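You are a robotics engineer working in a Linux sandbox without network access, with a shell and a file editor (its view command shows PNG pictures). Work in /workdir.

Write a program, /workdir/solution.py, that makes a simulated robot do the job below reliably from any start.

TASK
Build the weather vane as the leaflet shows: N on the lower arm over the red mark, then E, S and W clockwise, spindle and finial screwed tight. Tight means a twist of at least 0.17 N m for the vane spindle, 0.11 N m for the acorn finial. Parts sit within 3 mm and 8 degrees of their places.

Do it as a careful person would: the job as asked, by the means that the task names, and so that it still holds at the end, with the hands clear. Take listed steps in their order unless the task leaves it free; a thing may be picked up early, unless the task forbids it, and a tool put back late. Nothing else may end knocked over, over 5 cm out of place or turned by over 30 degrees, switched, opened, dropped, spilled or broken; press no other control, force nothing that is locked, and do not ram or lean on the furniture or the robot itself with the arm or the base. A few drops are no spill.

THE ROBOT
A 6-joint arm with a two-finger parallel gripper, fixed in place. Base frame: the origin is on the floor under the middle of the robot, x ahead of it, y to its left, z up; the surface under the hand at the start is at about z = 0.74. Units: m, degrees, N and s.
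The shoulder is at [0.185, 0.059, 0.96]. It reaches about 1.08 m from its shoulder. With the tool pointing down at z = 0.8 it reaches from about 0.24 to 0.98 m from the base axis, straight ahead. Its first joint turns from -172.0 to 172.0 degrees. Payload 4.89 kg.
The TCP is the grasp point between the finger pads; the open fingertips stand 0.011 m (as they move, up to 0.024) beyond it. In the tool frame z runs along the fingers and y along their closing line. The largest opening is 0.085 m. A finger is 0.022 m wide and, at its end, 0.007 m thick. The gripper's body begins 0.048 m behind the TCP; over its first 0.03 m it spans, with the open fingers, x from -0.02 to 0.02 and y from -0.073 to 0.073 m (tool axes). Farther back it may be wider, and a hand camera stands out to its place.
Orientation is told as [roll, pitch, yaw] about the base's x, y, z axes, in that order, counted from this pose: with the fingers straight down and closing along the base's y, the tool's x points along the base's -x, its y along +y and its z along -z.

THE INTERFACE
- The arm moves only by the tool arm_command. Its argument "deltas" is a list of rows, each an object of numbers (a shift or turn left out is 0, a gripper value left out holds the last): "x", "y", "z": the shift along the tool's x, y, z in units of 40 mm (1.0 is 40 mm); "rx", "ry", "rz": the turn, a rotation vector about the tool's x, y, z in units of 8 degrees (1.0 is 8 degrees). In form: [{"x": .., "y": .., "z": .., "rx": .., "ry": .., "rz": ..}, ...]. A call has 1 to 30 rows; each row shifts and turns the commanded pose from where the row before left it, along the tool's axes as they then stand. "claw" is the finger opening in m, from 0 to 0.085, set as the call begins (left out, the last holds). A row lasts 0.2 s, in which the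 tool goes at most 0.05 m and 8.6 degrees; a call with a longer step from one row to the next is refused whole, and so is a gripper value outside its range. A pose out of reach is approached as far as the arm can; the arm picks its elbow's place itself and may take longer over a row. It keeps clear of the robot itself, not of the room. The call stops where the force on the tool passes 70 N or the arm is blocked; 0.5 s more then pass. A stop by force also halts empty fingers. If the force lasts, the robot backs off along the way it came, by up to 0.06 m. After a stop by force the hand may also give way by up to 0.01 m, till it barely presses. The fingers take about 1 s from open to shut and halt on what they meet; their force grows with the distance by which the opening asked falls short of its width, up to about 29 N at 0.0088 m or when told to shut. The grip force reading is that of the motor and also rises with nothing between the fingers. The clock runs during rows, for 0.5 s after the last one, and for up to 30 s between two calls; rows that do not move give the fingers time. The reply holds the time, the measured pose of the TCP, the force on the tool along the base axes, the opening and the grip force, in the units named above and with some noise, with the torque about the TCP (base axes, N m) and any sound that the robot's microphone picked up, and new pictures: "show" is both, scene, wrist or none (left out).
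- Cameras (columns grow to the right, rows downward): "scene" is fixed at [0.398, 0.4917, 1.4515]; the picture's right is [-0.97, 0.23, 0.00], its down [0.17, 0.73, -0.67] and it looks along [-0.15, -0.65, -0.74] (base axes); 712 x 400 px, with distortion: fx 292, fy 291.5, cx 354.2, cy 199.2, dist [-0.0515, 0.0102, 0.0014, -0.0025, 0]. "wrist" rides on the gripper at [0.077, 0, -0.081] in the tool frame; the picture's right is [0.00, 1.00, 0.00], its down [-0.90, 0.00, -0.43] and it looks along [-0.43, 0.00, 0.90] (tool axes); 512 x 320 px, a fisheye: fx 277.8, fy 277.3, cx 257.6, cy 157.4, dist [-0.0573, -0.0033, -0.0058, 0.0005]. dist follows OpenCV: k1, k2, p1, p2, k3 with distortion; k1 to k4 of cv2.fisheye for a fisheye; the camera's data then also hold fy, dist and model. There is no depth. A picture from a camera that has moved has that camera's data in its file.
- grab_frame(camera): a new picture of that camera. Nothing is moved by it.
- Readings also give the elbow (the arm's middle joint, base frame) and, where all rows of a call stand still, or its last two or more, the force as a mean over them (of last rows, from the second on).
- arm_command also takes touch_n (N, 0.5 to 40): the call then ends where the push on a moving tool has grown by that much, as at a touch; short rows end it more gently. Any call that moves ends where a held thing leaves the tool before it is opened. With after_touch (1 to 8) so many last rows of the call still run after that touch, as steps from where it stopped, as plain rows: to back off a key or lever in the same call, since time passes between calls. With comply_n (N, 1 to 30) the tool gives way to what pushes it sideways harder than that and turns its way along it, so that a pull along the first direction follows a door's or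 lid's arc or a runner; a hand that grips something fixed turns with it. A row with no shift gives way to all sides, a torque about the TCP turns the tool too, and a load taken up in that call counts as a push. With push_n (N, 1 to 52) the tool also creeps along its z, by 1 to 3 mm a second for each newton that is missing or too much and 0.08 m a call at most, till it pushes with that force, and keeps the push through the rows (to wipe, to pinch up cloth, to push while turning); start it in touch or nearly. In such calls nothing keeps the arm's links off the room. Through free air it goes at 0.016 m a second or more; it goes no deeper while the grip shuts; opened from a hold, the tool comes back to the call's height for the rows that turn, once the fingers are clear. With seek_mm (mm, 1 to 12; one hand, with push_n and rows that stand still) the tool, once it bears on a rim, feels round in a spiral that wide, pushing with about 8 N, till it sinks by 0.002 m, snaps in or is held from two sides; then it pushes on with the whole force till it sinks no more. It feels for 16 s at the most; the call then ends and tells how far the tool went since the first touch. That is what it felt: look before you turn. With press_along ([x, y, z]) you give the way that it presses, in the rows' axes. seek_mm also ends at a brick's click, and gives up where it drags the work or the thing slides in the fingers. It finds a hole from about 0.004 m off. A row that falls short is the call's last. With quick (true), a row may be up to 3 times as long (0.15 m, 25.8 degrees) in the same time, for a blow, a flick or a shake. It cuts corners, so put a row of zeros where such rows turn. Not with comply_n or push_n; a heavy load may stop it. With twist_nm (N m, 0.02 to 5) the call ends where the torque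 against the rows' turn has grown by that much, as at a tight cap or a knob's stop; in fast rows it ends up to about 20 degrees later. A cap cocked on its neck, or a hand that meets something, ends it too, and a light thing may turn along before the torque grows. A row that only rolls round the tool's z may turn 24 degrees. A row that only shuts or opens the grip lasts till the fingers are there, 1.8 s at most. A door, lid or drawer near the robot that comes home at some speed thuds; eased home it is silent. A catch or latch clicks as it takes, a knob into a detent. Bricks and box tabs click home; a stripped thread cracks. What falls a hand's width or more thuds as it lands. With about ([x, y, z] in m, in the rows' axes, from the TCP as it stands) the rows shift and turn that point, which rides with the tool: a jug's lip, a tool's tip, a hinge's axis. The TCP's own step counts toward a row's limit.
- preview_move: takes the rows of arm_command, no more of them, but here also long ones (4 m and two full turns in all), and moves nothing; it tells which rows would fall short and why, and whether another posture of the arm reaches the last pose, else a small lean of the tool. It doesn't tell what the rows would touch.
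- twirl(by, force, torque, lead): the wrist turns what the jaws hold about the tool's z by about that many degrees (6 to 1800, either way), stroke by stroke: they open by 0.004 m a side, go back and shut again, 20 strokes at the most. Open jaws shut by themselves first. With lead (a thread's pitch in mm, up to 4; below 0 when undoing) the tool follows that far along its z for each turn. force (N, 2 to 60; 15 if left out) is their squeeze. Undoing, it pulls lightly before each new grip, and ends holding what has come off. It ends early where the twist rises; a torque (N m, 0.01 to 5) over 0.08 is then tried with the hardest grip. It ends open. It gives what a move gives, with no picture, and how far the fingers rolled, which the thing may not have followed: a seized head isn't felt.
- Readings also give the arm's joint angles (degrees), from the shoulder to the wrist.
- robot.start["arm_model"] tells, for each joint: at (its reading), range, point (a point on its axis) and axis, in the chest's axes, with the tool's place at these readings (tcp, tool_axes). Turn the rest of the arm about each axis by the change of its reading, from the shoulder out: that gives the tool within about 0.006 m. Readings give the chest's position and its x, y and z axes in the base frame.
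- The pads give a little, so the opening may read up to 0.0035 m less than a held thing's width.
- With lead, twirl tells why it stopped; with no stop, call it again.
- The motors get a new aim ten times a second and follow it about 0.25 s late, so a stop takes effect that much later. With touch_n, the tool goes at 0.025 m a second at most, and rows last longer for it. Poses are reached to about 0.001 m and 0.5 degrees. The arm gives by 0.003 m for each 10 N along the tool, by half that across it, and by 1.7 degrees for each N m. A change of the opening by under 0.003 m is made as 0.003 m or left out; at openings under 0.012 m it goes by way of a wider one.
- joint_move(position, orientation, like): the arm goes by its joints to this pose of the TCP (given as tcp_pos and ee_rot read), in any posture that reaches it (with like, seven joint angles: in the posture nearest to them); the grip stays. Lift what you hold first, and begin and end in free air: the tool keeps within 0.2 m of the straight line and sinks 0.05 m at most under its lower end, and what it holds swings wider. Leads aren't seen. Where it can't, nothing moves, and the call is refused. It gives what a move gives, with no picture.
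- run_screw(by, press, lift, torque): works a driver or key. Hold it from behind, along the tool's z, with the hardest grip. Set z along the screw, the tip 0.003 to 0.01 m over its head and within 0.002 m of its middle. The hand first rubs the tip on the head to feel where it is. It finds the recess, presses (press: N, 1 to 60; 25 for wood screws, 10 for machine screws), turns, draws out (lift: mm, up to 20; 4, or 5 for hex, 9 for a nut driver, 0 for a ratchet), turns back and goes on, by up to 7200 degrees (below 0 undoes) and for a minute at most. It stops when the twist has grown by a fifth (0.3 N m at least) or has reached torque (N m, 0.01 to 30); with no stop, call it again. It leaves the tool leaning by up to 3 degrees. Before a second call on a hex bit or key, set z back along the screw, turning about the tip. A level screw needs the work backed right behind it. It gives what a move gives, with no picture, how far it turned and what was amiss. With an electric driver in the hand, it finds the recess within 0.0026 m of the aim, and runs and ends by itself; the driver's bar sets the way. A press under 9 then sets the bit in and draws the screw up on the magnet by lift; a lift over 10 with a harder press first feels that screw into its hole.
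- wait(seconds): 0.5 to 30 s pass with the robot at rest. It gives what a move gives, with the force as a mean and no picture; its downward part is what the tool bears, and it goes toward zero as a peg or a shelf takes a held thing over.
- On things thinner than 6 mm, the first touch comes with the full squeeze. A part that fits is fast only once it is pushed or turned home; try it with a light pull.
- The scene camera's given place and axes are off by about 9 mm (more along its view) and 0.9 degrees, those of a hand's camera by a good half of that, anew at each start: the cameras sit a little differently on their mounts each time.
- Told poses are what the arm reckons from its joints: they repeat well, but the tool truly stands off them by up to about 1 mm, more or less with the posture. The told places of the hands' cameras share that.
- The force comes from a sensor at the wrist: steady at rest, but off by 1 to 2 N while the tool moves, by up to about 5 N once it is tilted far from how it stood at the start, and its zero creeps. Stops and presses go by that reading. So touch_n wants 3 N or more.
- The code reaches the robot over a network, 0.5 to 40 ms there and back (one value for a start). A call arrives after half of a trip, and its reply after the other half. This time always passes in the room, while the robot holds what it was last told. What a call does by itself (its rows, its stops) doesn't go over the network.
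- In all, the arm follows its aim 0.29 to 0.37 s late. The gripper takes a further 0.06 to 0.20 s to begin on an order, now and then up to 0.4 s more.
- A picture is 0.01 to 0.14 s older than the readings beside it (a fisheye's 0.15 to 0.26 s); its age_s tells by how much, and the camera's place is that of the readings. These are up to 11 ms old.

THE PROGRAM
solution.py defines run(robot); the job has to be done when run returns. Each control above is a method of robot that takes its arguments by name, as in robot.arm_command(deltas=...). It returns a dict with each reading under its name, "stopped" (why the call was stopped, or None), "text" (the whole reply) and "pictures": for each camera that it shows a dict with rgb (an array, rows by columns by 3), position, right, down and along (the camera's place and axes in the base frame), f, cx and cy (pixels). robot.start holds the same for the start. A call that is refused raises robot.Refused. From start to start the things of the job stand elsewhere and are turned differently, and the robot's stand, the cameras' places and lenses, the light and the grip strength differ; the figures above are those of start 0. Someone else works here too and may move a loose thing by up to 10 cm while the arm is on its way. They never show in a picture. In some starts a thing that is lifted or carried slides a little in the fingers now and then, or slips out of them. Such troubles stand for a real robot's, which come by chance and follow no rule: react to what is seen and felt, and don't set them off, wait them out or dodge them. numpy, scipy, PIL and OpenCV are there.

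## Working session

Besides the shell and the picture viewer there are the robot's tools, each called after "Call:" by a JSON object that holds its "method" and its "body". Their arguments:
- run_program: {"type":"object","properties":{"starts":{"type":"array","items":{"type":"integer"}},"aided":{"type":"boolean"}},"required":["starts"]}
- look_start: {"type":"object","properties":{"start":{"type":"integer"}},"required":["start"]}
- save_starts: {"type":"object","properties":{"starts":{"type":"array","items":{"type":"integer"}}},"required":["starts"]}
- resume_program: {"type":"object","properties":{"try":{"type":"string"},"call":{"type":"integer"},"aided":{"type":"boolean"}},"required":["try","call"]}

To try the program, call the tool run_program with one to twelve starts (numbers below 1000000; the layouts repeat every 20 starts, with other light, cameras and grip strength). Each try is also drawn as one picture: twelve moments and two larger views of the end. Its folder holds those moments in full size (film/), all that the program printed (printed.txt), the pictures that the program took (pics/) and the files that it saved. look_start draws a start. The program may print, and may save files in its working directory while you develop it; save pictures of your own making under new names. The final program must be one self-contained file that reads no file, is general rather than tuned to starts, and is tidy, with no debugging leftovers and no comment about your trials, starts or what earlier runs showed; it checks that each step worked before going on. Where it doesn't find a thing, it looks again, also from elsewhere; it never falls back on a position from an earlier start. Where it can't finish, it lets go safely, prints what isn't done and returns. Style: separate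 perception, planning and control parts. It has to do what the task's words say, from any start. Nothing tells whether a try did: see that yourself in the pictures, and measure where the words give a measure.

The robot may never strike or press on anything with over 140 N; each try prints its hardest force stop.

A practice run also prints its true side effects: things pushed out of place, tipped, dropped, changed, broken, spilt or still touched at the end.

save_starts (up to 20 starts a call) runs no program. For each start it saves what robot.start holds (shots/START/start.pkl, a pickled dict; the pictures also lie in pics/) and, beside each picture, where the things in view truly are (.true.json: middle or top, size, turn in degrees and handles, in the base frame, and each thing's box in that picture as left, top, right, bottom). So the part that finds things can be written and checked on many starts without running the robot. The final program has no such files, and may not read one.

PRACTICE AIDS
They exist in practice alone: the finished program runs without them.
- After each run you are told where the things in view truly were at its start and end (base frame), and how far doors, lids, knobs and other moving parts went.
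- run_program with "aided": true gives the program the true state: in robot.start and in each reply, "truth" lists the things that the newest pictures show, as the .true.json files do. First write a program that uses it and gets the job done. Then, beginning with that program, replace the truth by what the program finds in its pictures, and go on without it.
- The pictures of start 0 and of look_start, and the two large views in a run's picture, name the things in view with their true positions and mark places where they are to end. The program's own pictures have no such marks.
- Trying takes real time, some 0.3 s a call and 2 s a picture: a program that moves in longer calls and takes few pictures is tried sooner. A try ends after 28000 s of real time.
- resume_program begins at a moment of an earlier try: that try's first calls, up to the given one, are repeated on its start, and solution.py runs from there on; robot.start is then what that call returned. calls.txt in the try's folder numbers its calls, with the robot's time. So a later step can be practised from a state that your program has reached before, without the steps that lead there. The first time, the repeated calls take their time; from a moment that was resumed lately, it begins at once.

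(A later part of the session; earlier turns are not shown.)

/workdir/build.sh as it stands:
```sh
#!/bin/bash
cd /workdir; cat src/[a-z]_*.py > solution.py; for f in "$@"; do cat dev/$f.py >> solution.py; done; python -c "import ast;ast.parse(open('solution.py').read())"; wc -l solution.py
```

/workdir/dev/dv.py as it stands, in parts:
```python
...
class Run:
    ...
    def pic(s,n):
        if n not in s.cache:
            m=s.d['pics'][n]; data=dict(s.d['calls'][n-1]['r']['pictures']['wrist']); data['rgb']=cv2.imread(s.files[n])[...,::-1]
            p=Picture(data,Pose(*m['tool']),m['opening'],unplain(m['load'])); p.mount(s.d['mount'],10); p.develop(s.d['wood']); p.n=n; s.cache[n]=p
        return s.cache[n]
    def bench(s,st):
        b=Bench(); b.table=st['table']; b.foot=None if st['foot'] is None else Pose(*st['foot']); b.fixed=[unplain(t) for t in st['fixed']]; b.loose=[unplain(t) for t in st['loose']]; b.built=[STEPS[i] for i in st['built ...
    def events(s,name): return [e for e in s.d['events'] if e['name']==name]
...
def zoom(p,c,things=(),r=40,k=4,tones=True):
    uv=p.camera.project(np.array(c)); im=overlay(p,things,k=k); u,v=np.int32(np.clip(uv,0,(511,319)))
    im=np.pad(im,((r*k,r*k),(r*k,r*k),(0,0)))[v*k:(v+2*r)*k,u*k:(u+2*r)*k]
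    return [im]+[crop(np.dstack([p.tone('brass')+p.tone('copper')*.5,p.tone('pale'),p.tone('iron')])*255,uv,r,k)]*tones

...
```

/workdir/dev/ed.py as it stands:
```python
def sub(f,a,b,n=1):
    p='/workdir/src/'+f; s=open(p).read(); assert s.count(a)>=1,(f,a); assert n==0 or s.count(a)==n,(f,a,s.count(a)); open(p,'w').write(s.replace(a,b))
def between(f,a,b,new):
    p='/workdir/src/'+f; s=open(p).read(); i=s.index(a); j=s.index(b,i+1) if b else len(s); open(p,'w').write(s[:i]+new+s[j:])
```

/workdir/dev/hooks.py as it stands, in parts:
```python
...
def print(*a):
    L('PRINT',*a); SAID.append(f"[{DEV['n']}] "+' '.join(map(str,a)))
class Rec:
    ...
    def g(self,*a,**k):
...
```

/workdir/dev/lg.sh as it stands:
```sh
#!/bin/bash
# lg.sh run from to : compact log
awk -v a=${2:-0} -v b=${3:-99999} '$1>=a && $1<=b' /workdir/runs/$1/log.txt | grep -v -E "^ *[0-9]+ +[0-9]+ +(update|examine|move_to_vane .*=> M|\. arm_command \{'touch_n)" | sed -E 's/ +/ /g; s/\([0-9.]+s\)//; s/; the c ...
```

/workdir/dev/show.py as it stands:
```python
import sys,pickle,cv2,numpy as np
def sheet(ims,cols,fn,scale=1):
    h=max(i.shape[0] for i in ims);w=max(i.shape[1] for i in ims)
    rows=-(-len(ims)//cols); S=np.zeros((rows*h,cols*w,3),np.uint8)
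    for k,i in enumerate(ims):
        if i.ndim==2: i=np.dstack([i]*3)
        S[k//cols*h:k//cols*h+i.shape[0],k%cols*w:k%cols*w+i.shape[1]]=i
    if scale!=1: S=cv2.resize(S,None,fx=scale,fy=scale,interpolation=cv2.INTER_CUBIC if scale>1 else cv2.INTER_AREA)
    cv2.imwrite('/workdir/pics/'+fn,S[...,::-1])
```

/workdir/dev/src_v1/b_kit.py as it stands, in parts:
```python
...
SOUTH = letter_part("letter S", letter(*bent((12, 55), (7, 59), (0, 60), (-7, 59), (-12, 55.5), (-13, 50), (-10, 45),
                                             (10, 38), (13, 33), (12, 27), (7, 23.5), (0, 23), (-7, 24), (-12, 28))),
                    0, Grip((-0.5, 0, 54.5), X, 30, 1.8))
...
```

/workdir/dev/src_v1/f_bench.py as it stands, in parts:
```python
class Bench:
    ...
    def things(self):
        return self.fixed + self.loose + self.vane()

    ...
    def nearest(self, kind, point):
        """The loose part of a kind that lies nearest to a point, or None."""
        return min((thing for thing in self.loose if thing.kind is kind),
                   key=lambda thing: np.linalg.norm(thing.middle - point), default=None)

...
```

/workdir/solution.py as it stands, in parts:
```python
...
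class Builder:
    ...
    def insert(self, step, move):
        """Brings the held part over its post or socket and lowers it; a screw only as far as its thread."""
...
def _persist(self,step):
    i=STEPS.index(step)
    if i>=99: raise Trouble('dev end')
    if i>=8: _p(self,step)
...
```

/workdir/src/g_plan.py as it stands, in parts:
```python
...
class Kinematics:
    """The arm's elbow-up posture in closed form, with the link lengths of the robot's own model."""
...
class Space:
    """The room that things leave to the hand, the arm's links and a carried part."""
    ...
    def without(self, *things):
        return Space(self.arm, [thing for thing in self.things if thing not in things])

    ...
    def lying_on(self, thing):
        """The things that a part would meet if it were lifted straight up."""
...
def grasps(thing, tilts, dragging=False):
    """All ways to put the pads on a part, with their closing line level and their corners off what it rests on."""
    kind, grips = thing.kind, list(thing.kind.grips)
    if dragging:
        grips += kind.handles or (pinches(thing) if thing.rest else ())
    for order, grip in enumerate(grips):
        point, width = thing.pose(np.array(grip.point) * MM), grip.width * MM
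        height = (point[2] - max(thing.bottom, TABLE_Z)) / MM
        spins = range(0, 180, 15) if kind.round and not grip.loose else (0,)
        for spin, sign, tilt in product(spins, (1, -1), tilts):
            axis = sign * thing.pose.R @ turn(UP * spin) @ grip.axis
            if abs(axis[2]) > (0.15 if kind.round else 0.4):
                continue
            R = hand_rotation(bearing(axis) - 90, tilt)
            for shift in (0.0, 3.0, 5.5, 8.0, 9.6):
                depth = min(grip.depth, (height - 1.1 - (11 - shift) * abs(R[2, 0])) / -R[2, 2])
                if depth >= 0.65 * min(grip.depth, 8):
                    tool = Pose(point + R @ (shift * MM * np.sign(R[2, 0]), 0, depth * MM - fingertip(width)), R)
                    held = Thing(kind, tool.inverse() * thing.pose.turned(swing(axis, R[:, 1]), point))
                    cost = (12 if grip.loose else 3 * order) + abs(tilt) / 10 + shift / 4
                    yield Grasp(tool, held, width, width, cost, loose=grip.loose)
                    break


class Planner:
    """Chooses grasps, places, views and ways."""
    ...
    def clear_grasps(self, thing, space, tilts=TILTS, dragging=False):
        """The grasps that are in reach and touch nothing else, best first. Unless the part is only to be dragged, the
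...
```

```bash
cd /workdir; dev/lg.sh 034_start75 0 76 200
```

```text
 0 0 complete letter S
 4 1384 look_around [0.609, -0.098, 0.78]
 10 1395 look_around [0.553, -0.277, 0.74] [[0.25 -80 25] [0.25 0 25] [0.25 80 25]]
 16 1412 look_around [0.553, -0.277, 0.74]
 22 1428 found letter S@[580, -276, 138]y132l1<err[-0.3, -0.6, -1.0] y131 l0>
 26 1437 found letter S@[580, -275, 139]y130l0<err[-0.1, -0.2, -0.5] y131 l0>
 26 1437 pick letter S@[580, -275, 139]y130l0<err[-0.1, -0.2, -0.5] y131 l0> G(P[580.1, -275.7, 923.2]y-140.4l180 w30/48 c7.6)
 28 1441 last_look letter S@[580, -275, 139]y130l0<err[-0.1, -0.2, -0.5] y131 l0> pic28 => P[-2.1, -5.2, -0.0]y0.5l0 
 30 1445 feel P[580.3, -276.0, 923.2]y-139.9l180 5 => True P[579.9, -276.5, 922.8]y-139.8l180[0.2, 0.1, 0.4] 
 34 1449 . {'claw': 0.0} [0.5808, -0.2757, 0.9231] w 0.0 F [-0.3, 0.2, 0.1] the held thing left the tool
 36 1453 PRINT The letter S: a move stopped: the held thing left the tool
 36 1453 recover letter S
 38 1456 look_around [0.58, -0.275, 0.983]
 44 1469 complete letter S
 48 1476 look_around [0.58, -0.275, 0.879]
 54 1491 found letter S@[602, -104, 40]y-141l20<err[37.9, 153.0, -79.6] y132 l78>
 58 1501 look_around [0.602, -0.104, 0.78]
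 64 1514 look_around [0.553, -0.277, 0.74] [[0.25 -80 25] [0.25 0 25] [0.25 80 25]]
 70 1531 found letter S@[565, -257, 119]y136l77<err[0.7, -0.4, -0.5] y132 l78>
 74 1545 found letter S@[564, -257, 120]y133l79<err[-0.2, -0.4, -0.1] y132 l78>
 74 1545 move_to_vane letter S@[564, -257, 120]y133l79<err[-0.2, -0.4, -0.1] y132 l78> letter S => None 
 74 1545 set_aside letter S@[564, -257, 120]y133l79<err[-0.2, -0.4, -0.1] y132 l78>
 74 1545 PRINT The letter S: the letter S cannot be reached.
 74 1545 recover letter S
 76 1552 look_around [0.57, -0.255, 0.992]
```

```bash
cd /workdir/dev; export OMP_NUM_THREADS=1; cat > x66.py <<'E'
from dv import *
r=Run('034_start75')
e=r.events('set_aside')[0]; b=r.bench(e['state']); T=b.nearest(SOUTH,b.foot.p)
pl=Planner(Kinematics(r.d['start'])); sp=Space(pl.arm,b.things())
print(T.rest,T.pose.lean,T.bottom,[t.kind.name for t in sp.without(T).lying_on(T)])
print([ (round(g.tool.yaw),round(g.tool.lean),g.width) for g in pl.clear_grasps(T,sp.without(T))])
print([ (round(g.tool.yaw),round(g.tool.lean),g.width,g.loose) for g in pl.clear_grasps(T,sp.without(T),(*pl.TILTS,63),True)])
ims=[]
for n in (66,68,70,72,74):
    ims+=zoom(r.pic(n),T.middle,[],r=55,k=4,tones=False)
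ims+=zoom(r.pic(74),T.middle,[T],r=55,k=4,tones=False)
sheet(ims,3,'a.png')
E
python3 x66.py
```

```text
0 78.84246008993587 0.8402409140829774 []
[]
[]
```

View /workdir/pics/a.png

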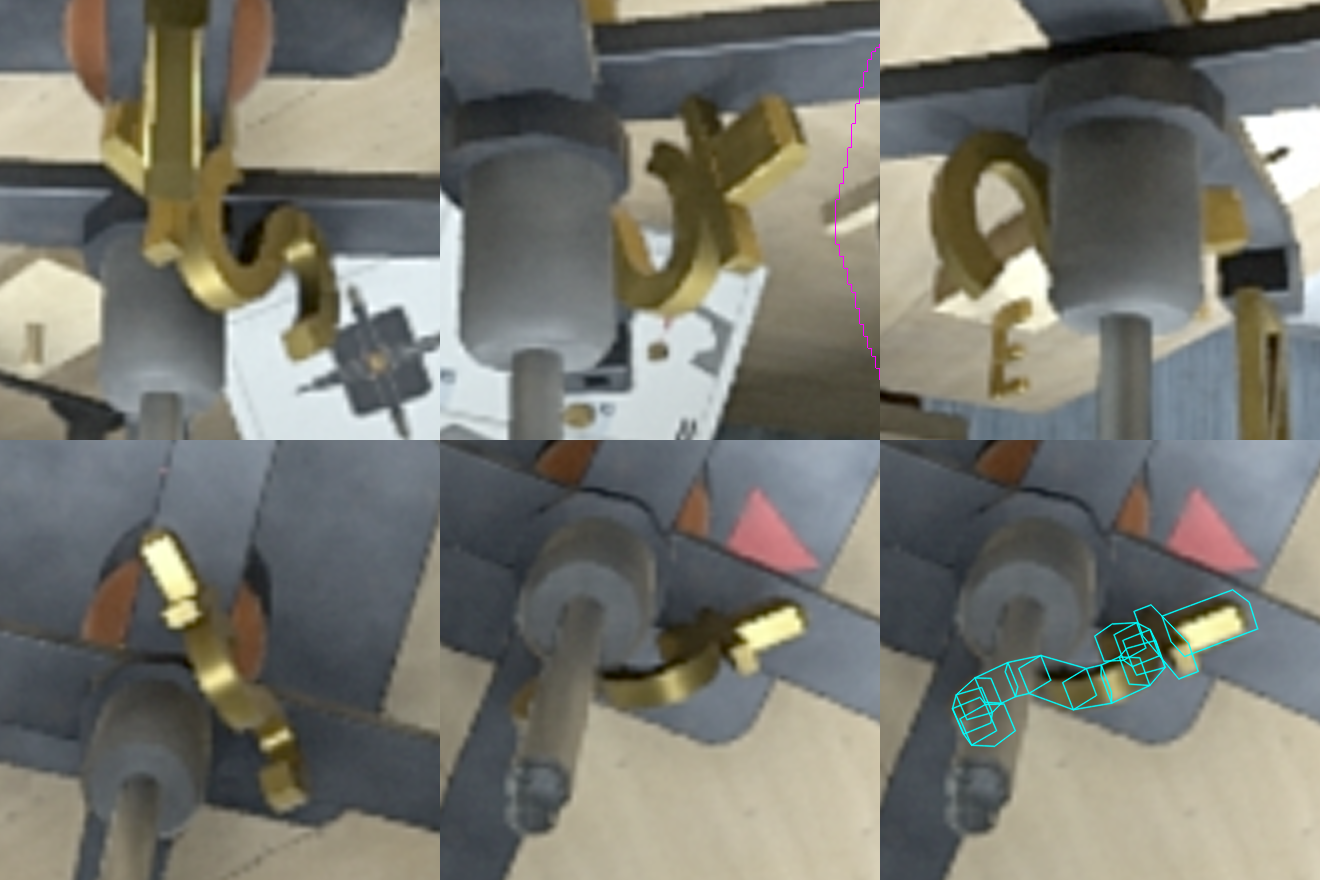

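```bash
cd /workdir; python3 - <<'E'
import sys; sys.path.insert(0,'dev')
from ed import *
sub('g_plan.py','''        spins = range(0, 180, 15) if kind.round and not grip.loose else (0,)
''','''        spins = range(0, 180, 15) if kind.round and not grip.loose else (0,)
        unsure = grip.loose or (grip.depth < 2 and height > 20)
''')
sub('g_plan.py','cost = (12 if grip.loose else 3 * order)','cost = (12 if unsure else 3 * order)')
E
cd dev; export OMP_NUM_THREADS=1; python3 x65.py | tail -2; cd ..; ./build.sh hooks resume; sed -i 's/if i>=99/if i>=10/' solution.py
```

```text
(array([ 0.58, -0.28,  0.92]), -138.7514469863452, 179.99988540334746, 0.03, 0.048, np.float64(13.680173303561475))
[] [(131, 148, 0.006), (-139, 125, 0.034), (41, 125, 0.034), (-139, 180, 0.03), (41, 180, 0.03), (-139, 170, 0.03), (41, 170, 0.03), (-139, 160, 0.03), (41, 160, 0.03), (-139, 148, 0.03), (41, 148, 0.03), (-139, 135, 0.03), (41, 135, 0.03), (-139, 125, 0.03), (41, 125, 0.03)]
2422 solution.py
```

Call:
{"method": "resume_program", "body": {"try": "032_start75", "call": 608, "aided": true}}

```text
start 75: the program ran to its end; ended at 1529 s after 70 calls; force stops 0; side effects: none; picture: runs/035_start75/film.png
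truly, at the start (base frame, m): vane foot middle [0.552, -0.276, 0.803], turned 90.0 degrees; iron skirt middle [0.322, -0.321, 0.751], turned -16.0 degrees; large copper ball middle [0.45, -0.088, 0.761], turned -164.0 degrees; wide brass collar middle [0.192, -0.37, 0.748], turned 77.0 degrees; compass arm middle [0.79, -0.116, 0.762], turned -152.0 degrees; compass arm middle [0.858, -0.147, 0.762], turned -136.0 degrees; iron washer middle [0.34, -0.223, 0.744], turned 110.0 degrees; small copper ball middle [0.31, -0.596, 0.754], turned 6.0 degrees; small brass ring middle [0.243, -0.388, 0.744], turned 146.0 degrees; vane arrow middle [0.437, -0.513, 0.78], turned 145.0 degrees; small brass ring middle [0.258, -0.473, 0.744], turned 74.0 degrees; east letter middle [0.732, 0.054, 0.78], turned -141.0 degrees; north letter middle [0.677, 0.01, 0.78], turned -141.0 degrees; west letter middle [0.623, -0.033, 0.78], turned -141.0 degrees; south letter middle [0.568, -0.077, 0.78], turned -141.0 degrees; vane spindle middle [0.21, -0.444, 0.794], turned -144.0 degrees
truly, at the end (base frame, m): vane foot middle [0.552, -0.276, 0.803], turned 90.0 degrees; iron skirt middle [0.552, -0.275, 0.763], turned 8.0 degrees; large copper ball middle [0.552, -0.275, 0.795], turned -179.0 degrees; compass arm middle [0.552, -0.276, 0.842], turned 89.0 degrees; compass arm middle [0.552, -0.276, 0.85], turned 177.0 degrees; iron washer middle [0.552, -0.277, 0.852], turned 120.0 degrees; small copper ball middle [0.31, -0.596, 0.754], turned 6.0 degrees; small brass ring middle [0.243, -0.388, 0.744], turned 146.0 degrees; vane arrow middle [0.437, -0.513, 0.78], turned 145.0 degrees; small brass ring middle [0.258, -0.473, 0.744], turned 74.0 degrees; east letter middle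 [0.657, -0.281, 0.876], turned 179.0 degrees; north letter middle [0.554, -0.171, 0.868], turned 89.0 degrees; west letter middle [0.623, -0.033, 0.78], turned -141.0 degrees; south letter middle [0.55, -0.381, 0.868], turned 90.0 degrees; vane spindle middle [0.552, -0.276, 0.909], turned -119.0 degrees; acorn finial middle [0.115, -0.465, 0.752], turned -134.0 degrees
built 10 calls 70 pics 23 221s; [69] Stopped: dev end. / [70] Not done: fit the letter W, fit the small copper ball, fit the small brass ring, fit the vane arrow, fit the small brass ring, fit the acorn finial.
```

```bash
cd /workdir; dev/lg.sh 035_start75 20 54 200; cd dev;  export OMP_NUM_THREADS=1; grep -n "complete" ../runs/025_start38/log.txt | tail -3; OCC=1 python3 mkresume.py 025_start38 5 7; cd ..; ./build.sh hooks resume
```

```text
 22 1427 found letter S@[580, -276, 138]y132l0<err[-0.1, -0.5, -0.7] y131 l0>
 26 1436 found letter S@[580, -275, 138]y130l1<err[0.2, 0.1, -1.1] y131 l0>
 26 1436 pick letter S@[580, -275, 138]y130l1<err[0.2, 0.1, -1.1] y131 l0> G(P[591.8, -265.2, 879.4]y-140.3l135 w34/52 c9.4)
 28 1441 last_look letter S@[580, -275, 138]y130l1<err[0.2, 0.1, -1.1] y131 l0> pic28 => P[-3.0, -6.1, 0.0]y0.5l0 
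 30 1446 feel P[591.2, -266.1, 879.4]y-139.9l135 5 => True P[590.9, -266.0, 879.6]y-139.5l135[-0.2, 1.0, -0.9] 
 31 1447 . {'claw': 0.0} [0.591, -0.266, 0.8797] w 0.034 F [0.0, 0.6, -0.8] 
 32 1450 insert letter S M(G(P[591.8, -265.2, 879.4]y-140.3l135 w34/52 c9.4) -> P[553.1, -382.0, 836.6]y89.8l0 s0)
 34 1455 track_foot [pic34] => True [foot@[553, -277, 62]y89l0<err[0.6, -1.4, -0.9] y90 l0>] 
 36 1458 feel P[566.6, -382.5, 867.9]y179.6l134 4 => False P[566.5, -382.3, 883.3]y179.7l134[-0.8, 0.8, -0.7] 
 37 1464 . {'push_n': 6, 'seek_mm': 4} [0.5646, -0.3816, 0.8681] w 0.034 F [-0.8, 0.4, 0.0] the tool went since the first touch: [-0.0019, 0.0009, -0.0151] | it sank and bears again, or is held from t
 43 1474 track_foot [pic41 pic43] => True [foot@[553, -277, 62]y90l0<err[1.5, -1.0, -0.9] y90 l0>] 
 43 1474 seen_on_vane letter S [pic41 pic43] => letter S@[550, -382, 128]y90l0<err[0.5, -1.0, -0.3] y90 l0> 
 43 1474 on_vane letter S => letter S@[550, -382, 128]y90l0<err[0.5, -1.0, -0.3] y90 l0> 
 43 1474 complete letter E
 47 1483 found letter E@[732, 54, 40]y-141l0<err[0.4, -0.2, 0.5] y-141 l0>
 47 1483 pick letter E@[732, 54, 40]y-141l0<err[0.4, -0.2, 0.5] y-141 l0> G(P[732.4, 53.8, 809.1]y-141.3l180 w6/24 c0.2)
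 49 1488 last_look letter E@[732, 54, 40]y-141l0<err[0.4, -0.2, 0.5] y-141 l0> pic49 => P[-1.0, 1.2, -0.0]y-0.1l0 
 51 1492 feel P[731.5, 53.2, 809.1]y-141.5l180 5 => True P[731.2, 53.1, 808.5]y-141.5l180[-0.2, 0.0, 0.3] 
119: 191    448 complete compass arm
140: 221    505 complete iron washer
160: 251    565 complete iron washer
resume at call 251
2422 solution.py
```

Call:
{"method": "resume_program", "body": {"try": "025_start38", "call": 251, "aided": true}}

```text
start 38: the program ran to its end; ended at 1311 s after 246 calls; force stops 0; side effects: none; picture: runs/036_start38/film.png
truly, at the start (base frame, m): vane foot middle [0.439, -0.398, 0.803], turned -31.0 degrees; iron skirt middle [0.351, -0.296, 0.751], turned -163.0 degrees; large copper ball middle [0.236, -0.694, 0.761], turned 117.0 degrees; wide brass collar middle [0.171, -0.534, 0.748], turned 98.0 degrees; compass arm middle [0.67, -0.235, 0.75], turned -143.0 degrees; compass arm middle [0.681, -0.352, 0.76], turned 37.0 degrees; iron washer middle [0.513, -0.543, 0.744], turned -87.0 degrees; small copper ball middle [0.524, -0.706, 0.754], turned 81.0 degrees; small brass ring middle [0.289, -0.382, 0.744], turned 0.0 degrees; vane arrow middle [0.326, -0.534, 0.768], turned 132.0 degrees; small brass ring middle [0.116, -0.572, 0.744], turned 113.0 degrees; east letter middle [0.575, -0.062, 0.78], turned -135.0 degrees; north letter middle [0.525, -0.111, 0.78], turned -135.0 degrees; west letter middle [0.475, -0.16, 0.78], turned -135.0 degrees; south letter middle [0.425, -0.21, 0.78], turned -135.0 degrees; vane spindle middle [0.253, -0.622, 0.794], turned -124.0 degrees
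truly, at the end (base frame, m): vane foot middle [0.439, -0.395, 0.803], turned -32.0 degrees; iron skirt middle [0.44, -0.395, 0.763], turned -160.0 degrees; large copper ball middle [0.439, -0.395, 0.795], turned 130.0 degrees; compass arm middle [0.439, -0.395, 0.85], turned 58.0 degrees; compass arm middle [0.439, -0.395, 0.842], turned -32.0 degrees; iron washer middle [0.44, -0.395, 0.852], turned -29.0 degrees; small copper ball middle [0.524, -0.706, 0.754], turned 81.0 degrees; small brass ring middle [0.289, -0.382, 0.744], turned 0.0 degrees; vane arrow middle [0.156, -0.765, 0.768], turned 87.0 degrees; small brass ring middle [0.116, -0.572, 0.744], turned 113.0 degrees; east letter middle [0.575, -0.062, 0.78], turned -135.0 degrees; north letter middle [0.525, -0.111, 0.78], turned -135.0 degrees; west letter middle [0.475, -0.16, 0.78], turned -135.0 degrees; south letter middle [0.425, -0.21, 0.78], turned -135.0 degrees; vane spindle middle [0.439, -0.395, 0.909], turned -115.0 degrees; acorn finial middle [0.178, -0.393, 0.752], turned 145.0 degrees
built 7 calls 246 pics 62 1611s; [245] Stopped: dev end. / [246] Not done: fit the letter N, fit the letter S, fit the letter E, fit the letter W, fit the small copper ball, fit the small brass ring, fit the vane arrow, fit the small brass ring, fit the acorn finial.
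```

```bash
cd /workdir; ls; cat dev/lg.sh; dev/lg.sh 036_start38 0 200 | cut -c1-200 | head -150
```

```text
build.sh
dev
pics
runs
sheet.py
shots
solution.py
src
start0
#!/bin/bash
# lg.sh run from to : compact log
awk -v a=${2:-0} -v b=${3:-99999} '$1>=a && $1<=b' /workdir/runs/$1/log.txt | grep -v -E "^ *[0-9]+ +[0-9]+ +(update|examine|move_to_vane .*=> M|\. arm_command \{'touch_n)" | sed -E 's/ +/ /g; s/\([0-9.]+s\)//; s/; the commanded pose.*//; s/arm_command //; s/stopped in row [0-9]+: //' | cut -c1-${4:-190}
 0 0 complete iron washer
 0 0 look_around [0.44, -0.395, 0.74] [[0.25 -80 25] [0.25 0 25] [0.25 80 25]]
 6 580 search_plate iron washer [pic2 pic4 pic6] => [] 
 6 580 look_around [0.44, -0.395, 0.74]
 12 596 search_plate iron washer [pic8 pic10 pic12] => [] 
 12 596 survey
 58 673 track_foot [pic28 pic30 pic32 pic34 pic36 pic38 pic40 pic42 pic44 pic46 pic48 pic50 pic52 pic54 pic56 pic58] => True [foot@[439, -395, 62]y-31l0<err[0.2, -0.0, -0.7] y-32 l0>] 
 58 673 found letter rack@[501, -136, 12]y45l0
 58 673 found cradle@[736, -275, 6]y34l0
 58 673 found peg block@[344, -653, 16]y-128l0
 58 673 found vane arrow@[157, -764, 28]y87l0<err[1.4, 0.6, -0.0] y87 l0>
 58 673 found small copper ball@[525, -705, 14]y0l0<err[1.4, 0.6, -0.0] y81 l0>
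 58 673 found spindle@[254, -622, 53]y2l0<err[1.1, -0.4, -0.5] y-124 l0>
 58 673 found acorn finial@[179, -393, 12]y145l83
 58 673 found small brass ring@[117, -572, 4]y-1l0<err[0.6, -0.2, -0.0] y113 l0>
 58 673 found letter W@[476, -160, 40]y-136l0<err[0.9, -0.2, 0.5] y-135 l0>
 58 673 found letter N@[526, -111, 40]y-135l0<err[0.8, 0.1, 0.5] y-135 l0>
 58 673 found letter E@[575, -62, 40]y-136l0<err[0.4, 0.5, 0.5] y-135 l0>
 58 673 found small brass ring@[290, -383, 4]y-0l0<err[0.6, -0.6, 0.0] y0 l0>
 58 673 found letter S@[426, -209, 40]y-135l0<err[1.1, 0.6, 0.5] y-135 l0>
 58 673 search_plate iron washer [pic14 pic16 pic18 pic20 pic22 pic24 pic26 pic28 pic30 pic32 pic34 pic36 pic38 pic40 pic42 pic44 pic46 pic48 pic50 pic52 pic54 pic56 pic58] => [] 
 58 673 read_letters
 64 699 found letter W@[476, -160, 40]y45l0<err[0.9, 0.2, 0.5] y-135 l0>
 64 699 found letter N@[526, -111, 40]y-135l0<err[0.6, 0.4, 0.5] y-135 l0>
 64 699 found letter E@[575, -61, 40]y-135l0<err[0.3, 0.7, 0.5] y-135 l0>
 64 699 found letter S@[426, -209, 40]y-134l0<err[1.3, 1.1, 0.5] y-135 l0>
 64 699 found iron washer@[472, -103, 39]y109l58<err[22.7, 312.2, -70.0] y-98 l20>
 68 713 search_plate iron washer [pic66 pic68] => [] 
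 68 713 look_around [0.472, -0.103, 0.779]
 74 726 search_plate iron washer [pic70 pic72 pic74] => [] 
 76 734 feel P[461.5, -408.5, 866.3]y148.7l180 5 => True P[461.3, -409.4, 866.1]y148.7l180[0.1, 0.2, 0.8] 
 77 735 . {'claw': 0.0} [0.4613, -0.4094, 0.8663] w 0.0319 F [-0.1, 0.4, 1.1] 
 78 736 . {'claw': 0.0} [0.4613, -0.4094, 0.8663] w 0.0319 F [0.0, 0.3, 0.8] 
 79 739 put_back
 79 739 put_down M(G(P[462.0, -408.3, 923.8]y148.7l180 w32/50 c0.0) -> P[215.8, -495.0, 740.0]y13.7l0 s0)
 81 747 feel P[215.8, -495.0, 760.6]y-166.3l180 3.5 => False P[215.9, -493.9, 766.0]y-166.2l180[-0.2, 0.4, 0.0] 
 83 750 look_around [0.439, -0.395, 0.74] [[0.25 -80 25] [0.25 0 25] [0.25 80 25]]
 94 780 found iron washer@[211, -495, 4]y13l0<err[0.4, 0.8, 0.0] y-54 l0>
 94 780 pick iron washer@[211, -495, 4]y13l0<err[0.4, 0.8, 0.0] y-54 l0> G(P[211.4, -495.2, 764.6]y88.1l180 w31/49 c0.0)
 96 785 last_look iron washer@[211, -495, 4]y13l0<err[0.4, 0.8, 0.0] y-54 l0> pic96 => P[0.1, -0.1, 0.0]y-0.0l0 
 98 790 feel P[211.5, -495.3, 764.6]y88.1l180 5 => True P[211.5, -494.7, 764.9]y88.1l180[-0.5, 0.1, 0.5] 
 103 794 . {'claw': 0.0} [0.2114, -0.4946, 0.7653] w 0.0317 F [0.0, 0.5, 0.4] 
 104 796 insert iron washer M(G(P[211.4, -495.2, 764.6]y88.1l180 w31/49 c0.0) -> P[439.2, -395.0, 847.8]y43.7l0 s0)
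 106 802 track_foot [pic106] => True [foot@[439, -395, 62]y-31l0<err[0.4, 0.4, -0.7] y-32 l0>] 
 108 805 feel P[439.3, -394.9, 870.8]y118.6l180 4 => False P[439.2, -394.6, 889.2]y118.6l180[-0.1, 0.3, 0.1] 
 109 812 . {'push_n': 6, 'seek_mm': 4} [0.4375, -0.3941, 0.873] w 0.0317 F [1.1, 0.2, 1.6] the tool went since the first touch: [-0.0016, 0.0008, -0.0003] | it sank and bears again, or is he
 113 823 feel P[439.4, -394.6, 874.3]y58.7l180 5 => True P[440.0, -394.1, 874.0]y58.6l180[-0.3, 0.8, 0.6] 
 114 824 . {'claw': 0.0} [0.44, -0.3941, 0.8741] w 0.0317 F [-0.2, 0.6, 0.6] 
 116 828 on_vane iron washer => iron washer@[439, -395, 112]y-31l0<err[0.4, 0.4, -0.2] y-26 l0> 
 116 828 complete spindle
 120 836 found spindle@[254, -622, 53]y2l0<err[1.0, 0.0, -0.5] y-124 l0>
 120 836 pick spindle@[254, -622, 53]y2l0<err[1.0, 0.0, -0.5] y-124 l0> G(P[254.0, -622.0, 804.2]y92.4l180 w8/26 c0.0)
 122 841 last_look spindle@[254, -622, 53]y2l0<err[1.0, 0.0, -0.5] y-124 l0> pic122 => P[0.1, 0.6, -0.0]y0.0l0 
 124 847 feel P[254.1, -621.4, 804.2]y92.4l180 5 => True P[254.6, -622.2, 804.3]y92.2l180[-0.3, 0.3, 1.0] 
 126 849 . {'claw': 0.0} [0.2536, -0.6216, 0.8043] w 0.0079 F [-0.4, 0.2, 0.8] 
 127 851 insert spindle M(G(P[254.0, -622.0, 804.2]y92.4l180 w8/26 c0.0) -> P[439.4, -394.6, 855.8]y28.7l0 s0)
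 129 857 track_foot [pic129] => True [foot@[440, -395, 62]y-31l0<err[0.7, 0.4, -0.7] y-32 l0>] 
 131 861 feel P[439.5, -394.6, 924.0]y118.5l180 4 => False P[438.6, -394.9, 927.7]y118.5l180[-0.9, 0.5, 0.7] 
 131 861 screw spindle
 132 924 . twirl {'by': 900, 'force': 30, 'torque': 0.272, 'lead': 1.25} [0.4389, -0.3956, 0.925] w 0.0144 F [-0.4, 0.3, 0.6] fingers rolled: 900.0 | strokes: 7
 133 988 . twirl {'by': 900, 'force': 30, 'torque': 0.272, 'lead': 1.25} [0.4392, -0.3952, 0.9218] w 0.0139 F [0.1, 0.3, 0.4] fingers rolled: 900.0 | strokes: 7
 134 1052 . twirl {'by': 900, 'force': 30, 'torque': 0.272, 'lead': 1.25} [0.4389, -0.3954, 0.9209] w 0.0144 F [-0.3, 0.3, 0.6] fingers rolled: 900.0 | strokes: 7
 135 1123 . twirl {'by': 900, 'force': 30, 'torque': 0.272, 'lead': 1.25} [0.4396, -0.3939, 0.9215] w 0.0144 F [-0.6, 0.3, 0.1] fingers rolled: 597.0 | strokes: 10
 141 1135 track_foot [pic139 pic141] => True [foot@[440, -395, 62]y-32l0<err[0.8, 0.0, -0.7] y-32 l0>] 
 141 1135 seen_on_vane spindle [pic139 pic141] => spindle@[440, -394, 167]y-32l0<err[1.4, 0.6, -1.7] y-91 l0> 
 141 1135 on_vane spindle => spindle@[440, -394, 167]y-32l0<err[1.4, 0.6, -1.7] y-91 l0> 
 141 1135 tighten spindle
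 141 1135 wrench spindle
 143 1143 feel P[431.5, -389.8, 889.7]y148.4l145 5 => True P[431.5, -389.9, 890.1]y148.4l145[-0.7, 0.6, 1.5] 
 144 1144 twist [0.44, -0.395, 0.74] => 0.03112 P[431.5, -389.8, 890.2]y148.4l145[-0.7, 0.3, 1.4] 
 145 1145 twist [0.44, -0.395, 0.74] => -0.02457 P[431.5, -389.8, 890.1]y148.4l145[-0.4, 0.8, 1.4] 
 146 1146 twist [0.44, -0.395, 0.74] => 0.008946 P[431.5, -389.8, 890.2]y148.4l145[-0.6, 0.5, 1.3] 
 147 1147 twist [0.44, -0.395, 0.74] => -0.001569 P[431.5, -389.8, 890.2]y148.4l145[-0.5, 0.5, 1.6] 
 148 1148 . {'claw': 0.0} [0.4311, -0.3903, 0.8902] w 0.024 F [-2.3, -1.6, 1.3] 
 149 1149 twist [0.44, -0.395, 0.74] => 0.1542 P[431.5, -389.8, 890.2]y144.5l145[-3.1, -2.2, 1.1] 
 150 1150 twist [0.44, -0.395, 0.74] => 0.1468 P[432.1, -389.3, 890.2]y140.0l145[-0.8, -4.2, 1.5] 
 151 1151 twist [0.44, -0.395, 0.74] => 0.2112 P[432.5, -388.8, 890.2]y135.9l145[-1.0, -4.8, 1.6] 
 152 1152 twist [0.44, -0.395, 0.74] => 0.2224 P[433.1, -388.5, 890.0]y131.5l145[-1.7, -4.7, 1.7] 
 153 1153 twist [0.44, -0.395, 0.74] => 0.2377 P[433.4, -388.1, 890.0]y127.6l145[-0.4, -3.9, 1.4] 
 154 1154 twist [0.44, -0.395, 0.74] => 0.2211 P[433.8, -387.1, 890.0]y123.2l145[-1.6, -3.1, 1.9] 
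 155 1154 twist [0.44, -0.395, 0.74] => 0.1554 P[434.1, -386.2, 890.1]y118.6l145[-3.2, -1.3, 1.7] 
 156 1155 twist [0.44, -0.395, 0.74] => 0.08158 P[434.5, -385.3, 890.1]y114.3l145[-2.4, 0.3, 1.1] 
 157 1156 twist [0.44, -0.395, 0.74] => 0.1342 P[434.9, -384.6, 890.3]y110.1l145[-4.6, 0.7, 2.0] 
 158 1157 twist [0.44, -0.395, 0.74] => 0.1937 P[435.9, -384.4, 890.4]y105.9l145[-3.6, 1.1, 1.1] 
 159 1158 twist [0.44, -0.395, 0.74] => 0.1306 P[436.7, -384.1, 890.6]y101.5l145[-4.0, 0.9, 4.1] 
 160 1159 twist [0.44, -0.395, 0.74] => 0.215 P[437.9, -383.9, 890.5]y97.2l145[-4.7, -1.6, 4.0] 
 162 1163 wrench spindle
 164 1171 feel P[431.5, -389.8, 889.7]y148.4l145 5 => True P[431.7, -390.0, 889.9]y148.6l145[-0.8, 0.1, 1.5] 
 165 1172 twist [0.44, -0.395, 0.74] => 0.03135 P[431.7, -390.0, 889.9]y148.6l145[-0.6, 0.2, 1.4] 
 166 1173 twist [0.44, -0.395, 0.74] => 0.03234 P[431.7, -390.0, 889.9]y148.6l145[-0.8, 0.2, 1.5] 
 167 1174 twist [0.44, -0.395, 0.74] => 0.03266 P[431.7, -390.0, 889.9]y148.6l145[-0.7, 0.1, 1.4] 
 168 1175 twist [0.44, -0.395, 0.74] => -0.02287 P[431.7, -390.0, 889.9]y148.6l145[-0.4, 0.6, 1.4] 
 169 1176 . {'claw': 0.0} [0.4314, -0.3904, 0.89] w 0.0235 F [-2.2, -1.4, 1.5] 
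 170 1177 twist [0.44, -0.395, 0.74] => 0.122 P[432.3, -390.3, 890.3]y144.8l145[-1.4, -3.4, 1.1] 
 171 1178 twist [0.44, -0.395, 0.74] => 0.2481 P[432.4, -389.6, 890.2]y140.5l145[-1.6, -4.0, 1.1] 
 172 1179 twist [0.44, -0.395, 0.74] => 0.187 P[432.7, -388.7, 890.4]y136.0l145[-4.0, -3.1, 1.1] 
 173 1180 twist [0.44, -0.395, 0.74] => 0.241 P[433.1, -388.2, 890.5]y132.1l145[-3.5, -2.6, 1.4] 
 174 1181 twist [0.44, -0.395, 0.74] => 0.1405 P[434.0, -388.1, 890.6]y127.3l145[-1.6, -5.1, 2.7] 
 175 1182 twist [0.44, -0.395, 0.74] => 0.2186 P[434.9, -388.5, 890.7]y123.2l145[0.2, -6.1, 2.4] 
 176 1183 twist [0.44, -0.395, 0.74] => 0.2435 P[435.2, -387.8, 890.3]y119.4l145[-1.3, -3.1, 2.6] 
 177 1184 twist [0.44, -0.395, 0.74] => 0.1578 P[435.8, -387.6, 890.4]y114.6l145[-0.2, -4.1, 2.9] 
 178 1185 twist [0.44, -0.395, 0.74] => 0.08106 P[436.1, -386.7, 890.5]y110.1l145[-0.4, -2.1, 4.1] 
 179 1186 twist [0.44, -0.395, 0.74] => 0.1136 P[436.8, -386.0, 890.4]y105.8l145[-1.7, -2.8, 4.4] 
 180 1186 twist [0.44, -0.395, 0.74] => 0.1229 P[437.3, -385.0, 890.6]y101.7l145[-2.9, -1.6, 5.2] 
 181 1187 twist [0.44, -0.395, 0.74] => 0.164 P[437.7, -384.2, 890.5]y97.8l145[-2.6, 1.9, 4.9] 
 183 1192 wrench spindle
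 185 1200 feel P[431.5, -389.8, 889.7]y148.4l145 5 => True P[431.6, -390.1, 889.4]y148.2l145[-0.5, 0.5, 1.0] 
 186 1200 twist [0.44, -0.395, 0.74] => 0.04197 P[431.5, -390.0, 889.4]y148.1l145[-0.9, 0.3, 0.8] 
 187 1202 twist [0.44, -0.395, 0.74] => 0.02057 P[431.5, -390.1, 889.4]y148.1l145[-0.8, 0.4, 0.9] 
 188 1203 twist [0.44, -0.395, 0.74] => 0.01998 P[431.5, -390.0, 889.4]y148.1l145[-1.0, 0.6, 0.9] 
 189 1204 twist [0.44, -0.395, 0.74] => 0.008229 P[431.6, -390.0, 889.4]y148.1l145[-0.8, 0.7, 0.7] 
 190 1205 . {'claw': 0.0} [0.4312, -0.3905, 0.8895] w 0.0235 F [-2.9, -2.3, 1.0] 
 191 1206 twist [0.44, -0.395, 0.74] => 0.1318 P[431.5, -389.8, 889.5]y144.2l145[-3.6, -1.6, 1.3] 
 192 1207 twist [0.44, -0.395, 0.74] => 0.2016 P[432.0, -389.3, 889.6]y140.4l145[-3.5, -2.8, 1.2] 
 193 1208 twist [0.44, -0.395, 0.74] => 0.2428 P[433.0, -389.0, 889.5]y136.2l145[-2.2, -2.9, 1.5] 
 194 1209 twist [0.44, -0.395, 0.74] => 0.191 P[433.1, -388.4, 889.6]y131.5l145[-3.5, -2.7, 1.1] 
 195 1210 twist [0.44, -0.395, 0.74] => 0.2047 P[434.2, -388.7, 889.7]y127.4l145[-1.8, -4.2, 1.3] 
 196 1210 twist [0.44, -0.395, 0.74] => 0.1844 P[434.7, -388.4, 889.5]y122.8l145[0.0, -4.8, 1.3] 
 197 1211 twist [0.44, -0.395, 0.74] => 0.2637 P[435.1, -387.7, 889.5]y118.9l145[-1.6, -4.7, 1.6] 
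 198 1212 twist [0.44, -0.395, 0.74] => 0.1547 P[435.4, -386.8, 889.5]y114.3l145[-1.3, -3.2, 1.5] 
 199 1213 twist [0.44, -0.395, 0.74] => 0.1775 P[436.0, -386.2, 889.8]y110.0l145[-2.4, -1.7, 1.0] 
 200 1214 twist [0.44, -0.395, 0.74] => 0.09664 P[436.4, -385.3, 889.9]y105.8l145[-2.9, 0.4, 1.7] 
```

```bash
cd /workdir; wc -l src/*; cat build.sh; awk 'length>120' src/* | head
```

```text
   111 src/a_base.py
   270 src/b_kit.py
    29 src/c_camera.py
   243 src/d_see.py
   323 src/e_find.py
   139 src/f_bench.py
   425 src/g_plan.py
   146 src/h_hand.py
   172 src/i_scout.py
   443 src/j_job.py
  2301 total
#!/bin/bash
cd /workdir; cat src/[a-z]_*.py > solution.py; for f in "$@"; do cat dev/$f.py >> solution.py; done; python -c "import ast;ast.parse(open('solution.py').read())"; wc -l solution.py
```

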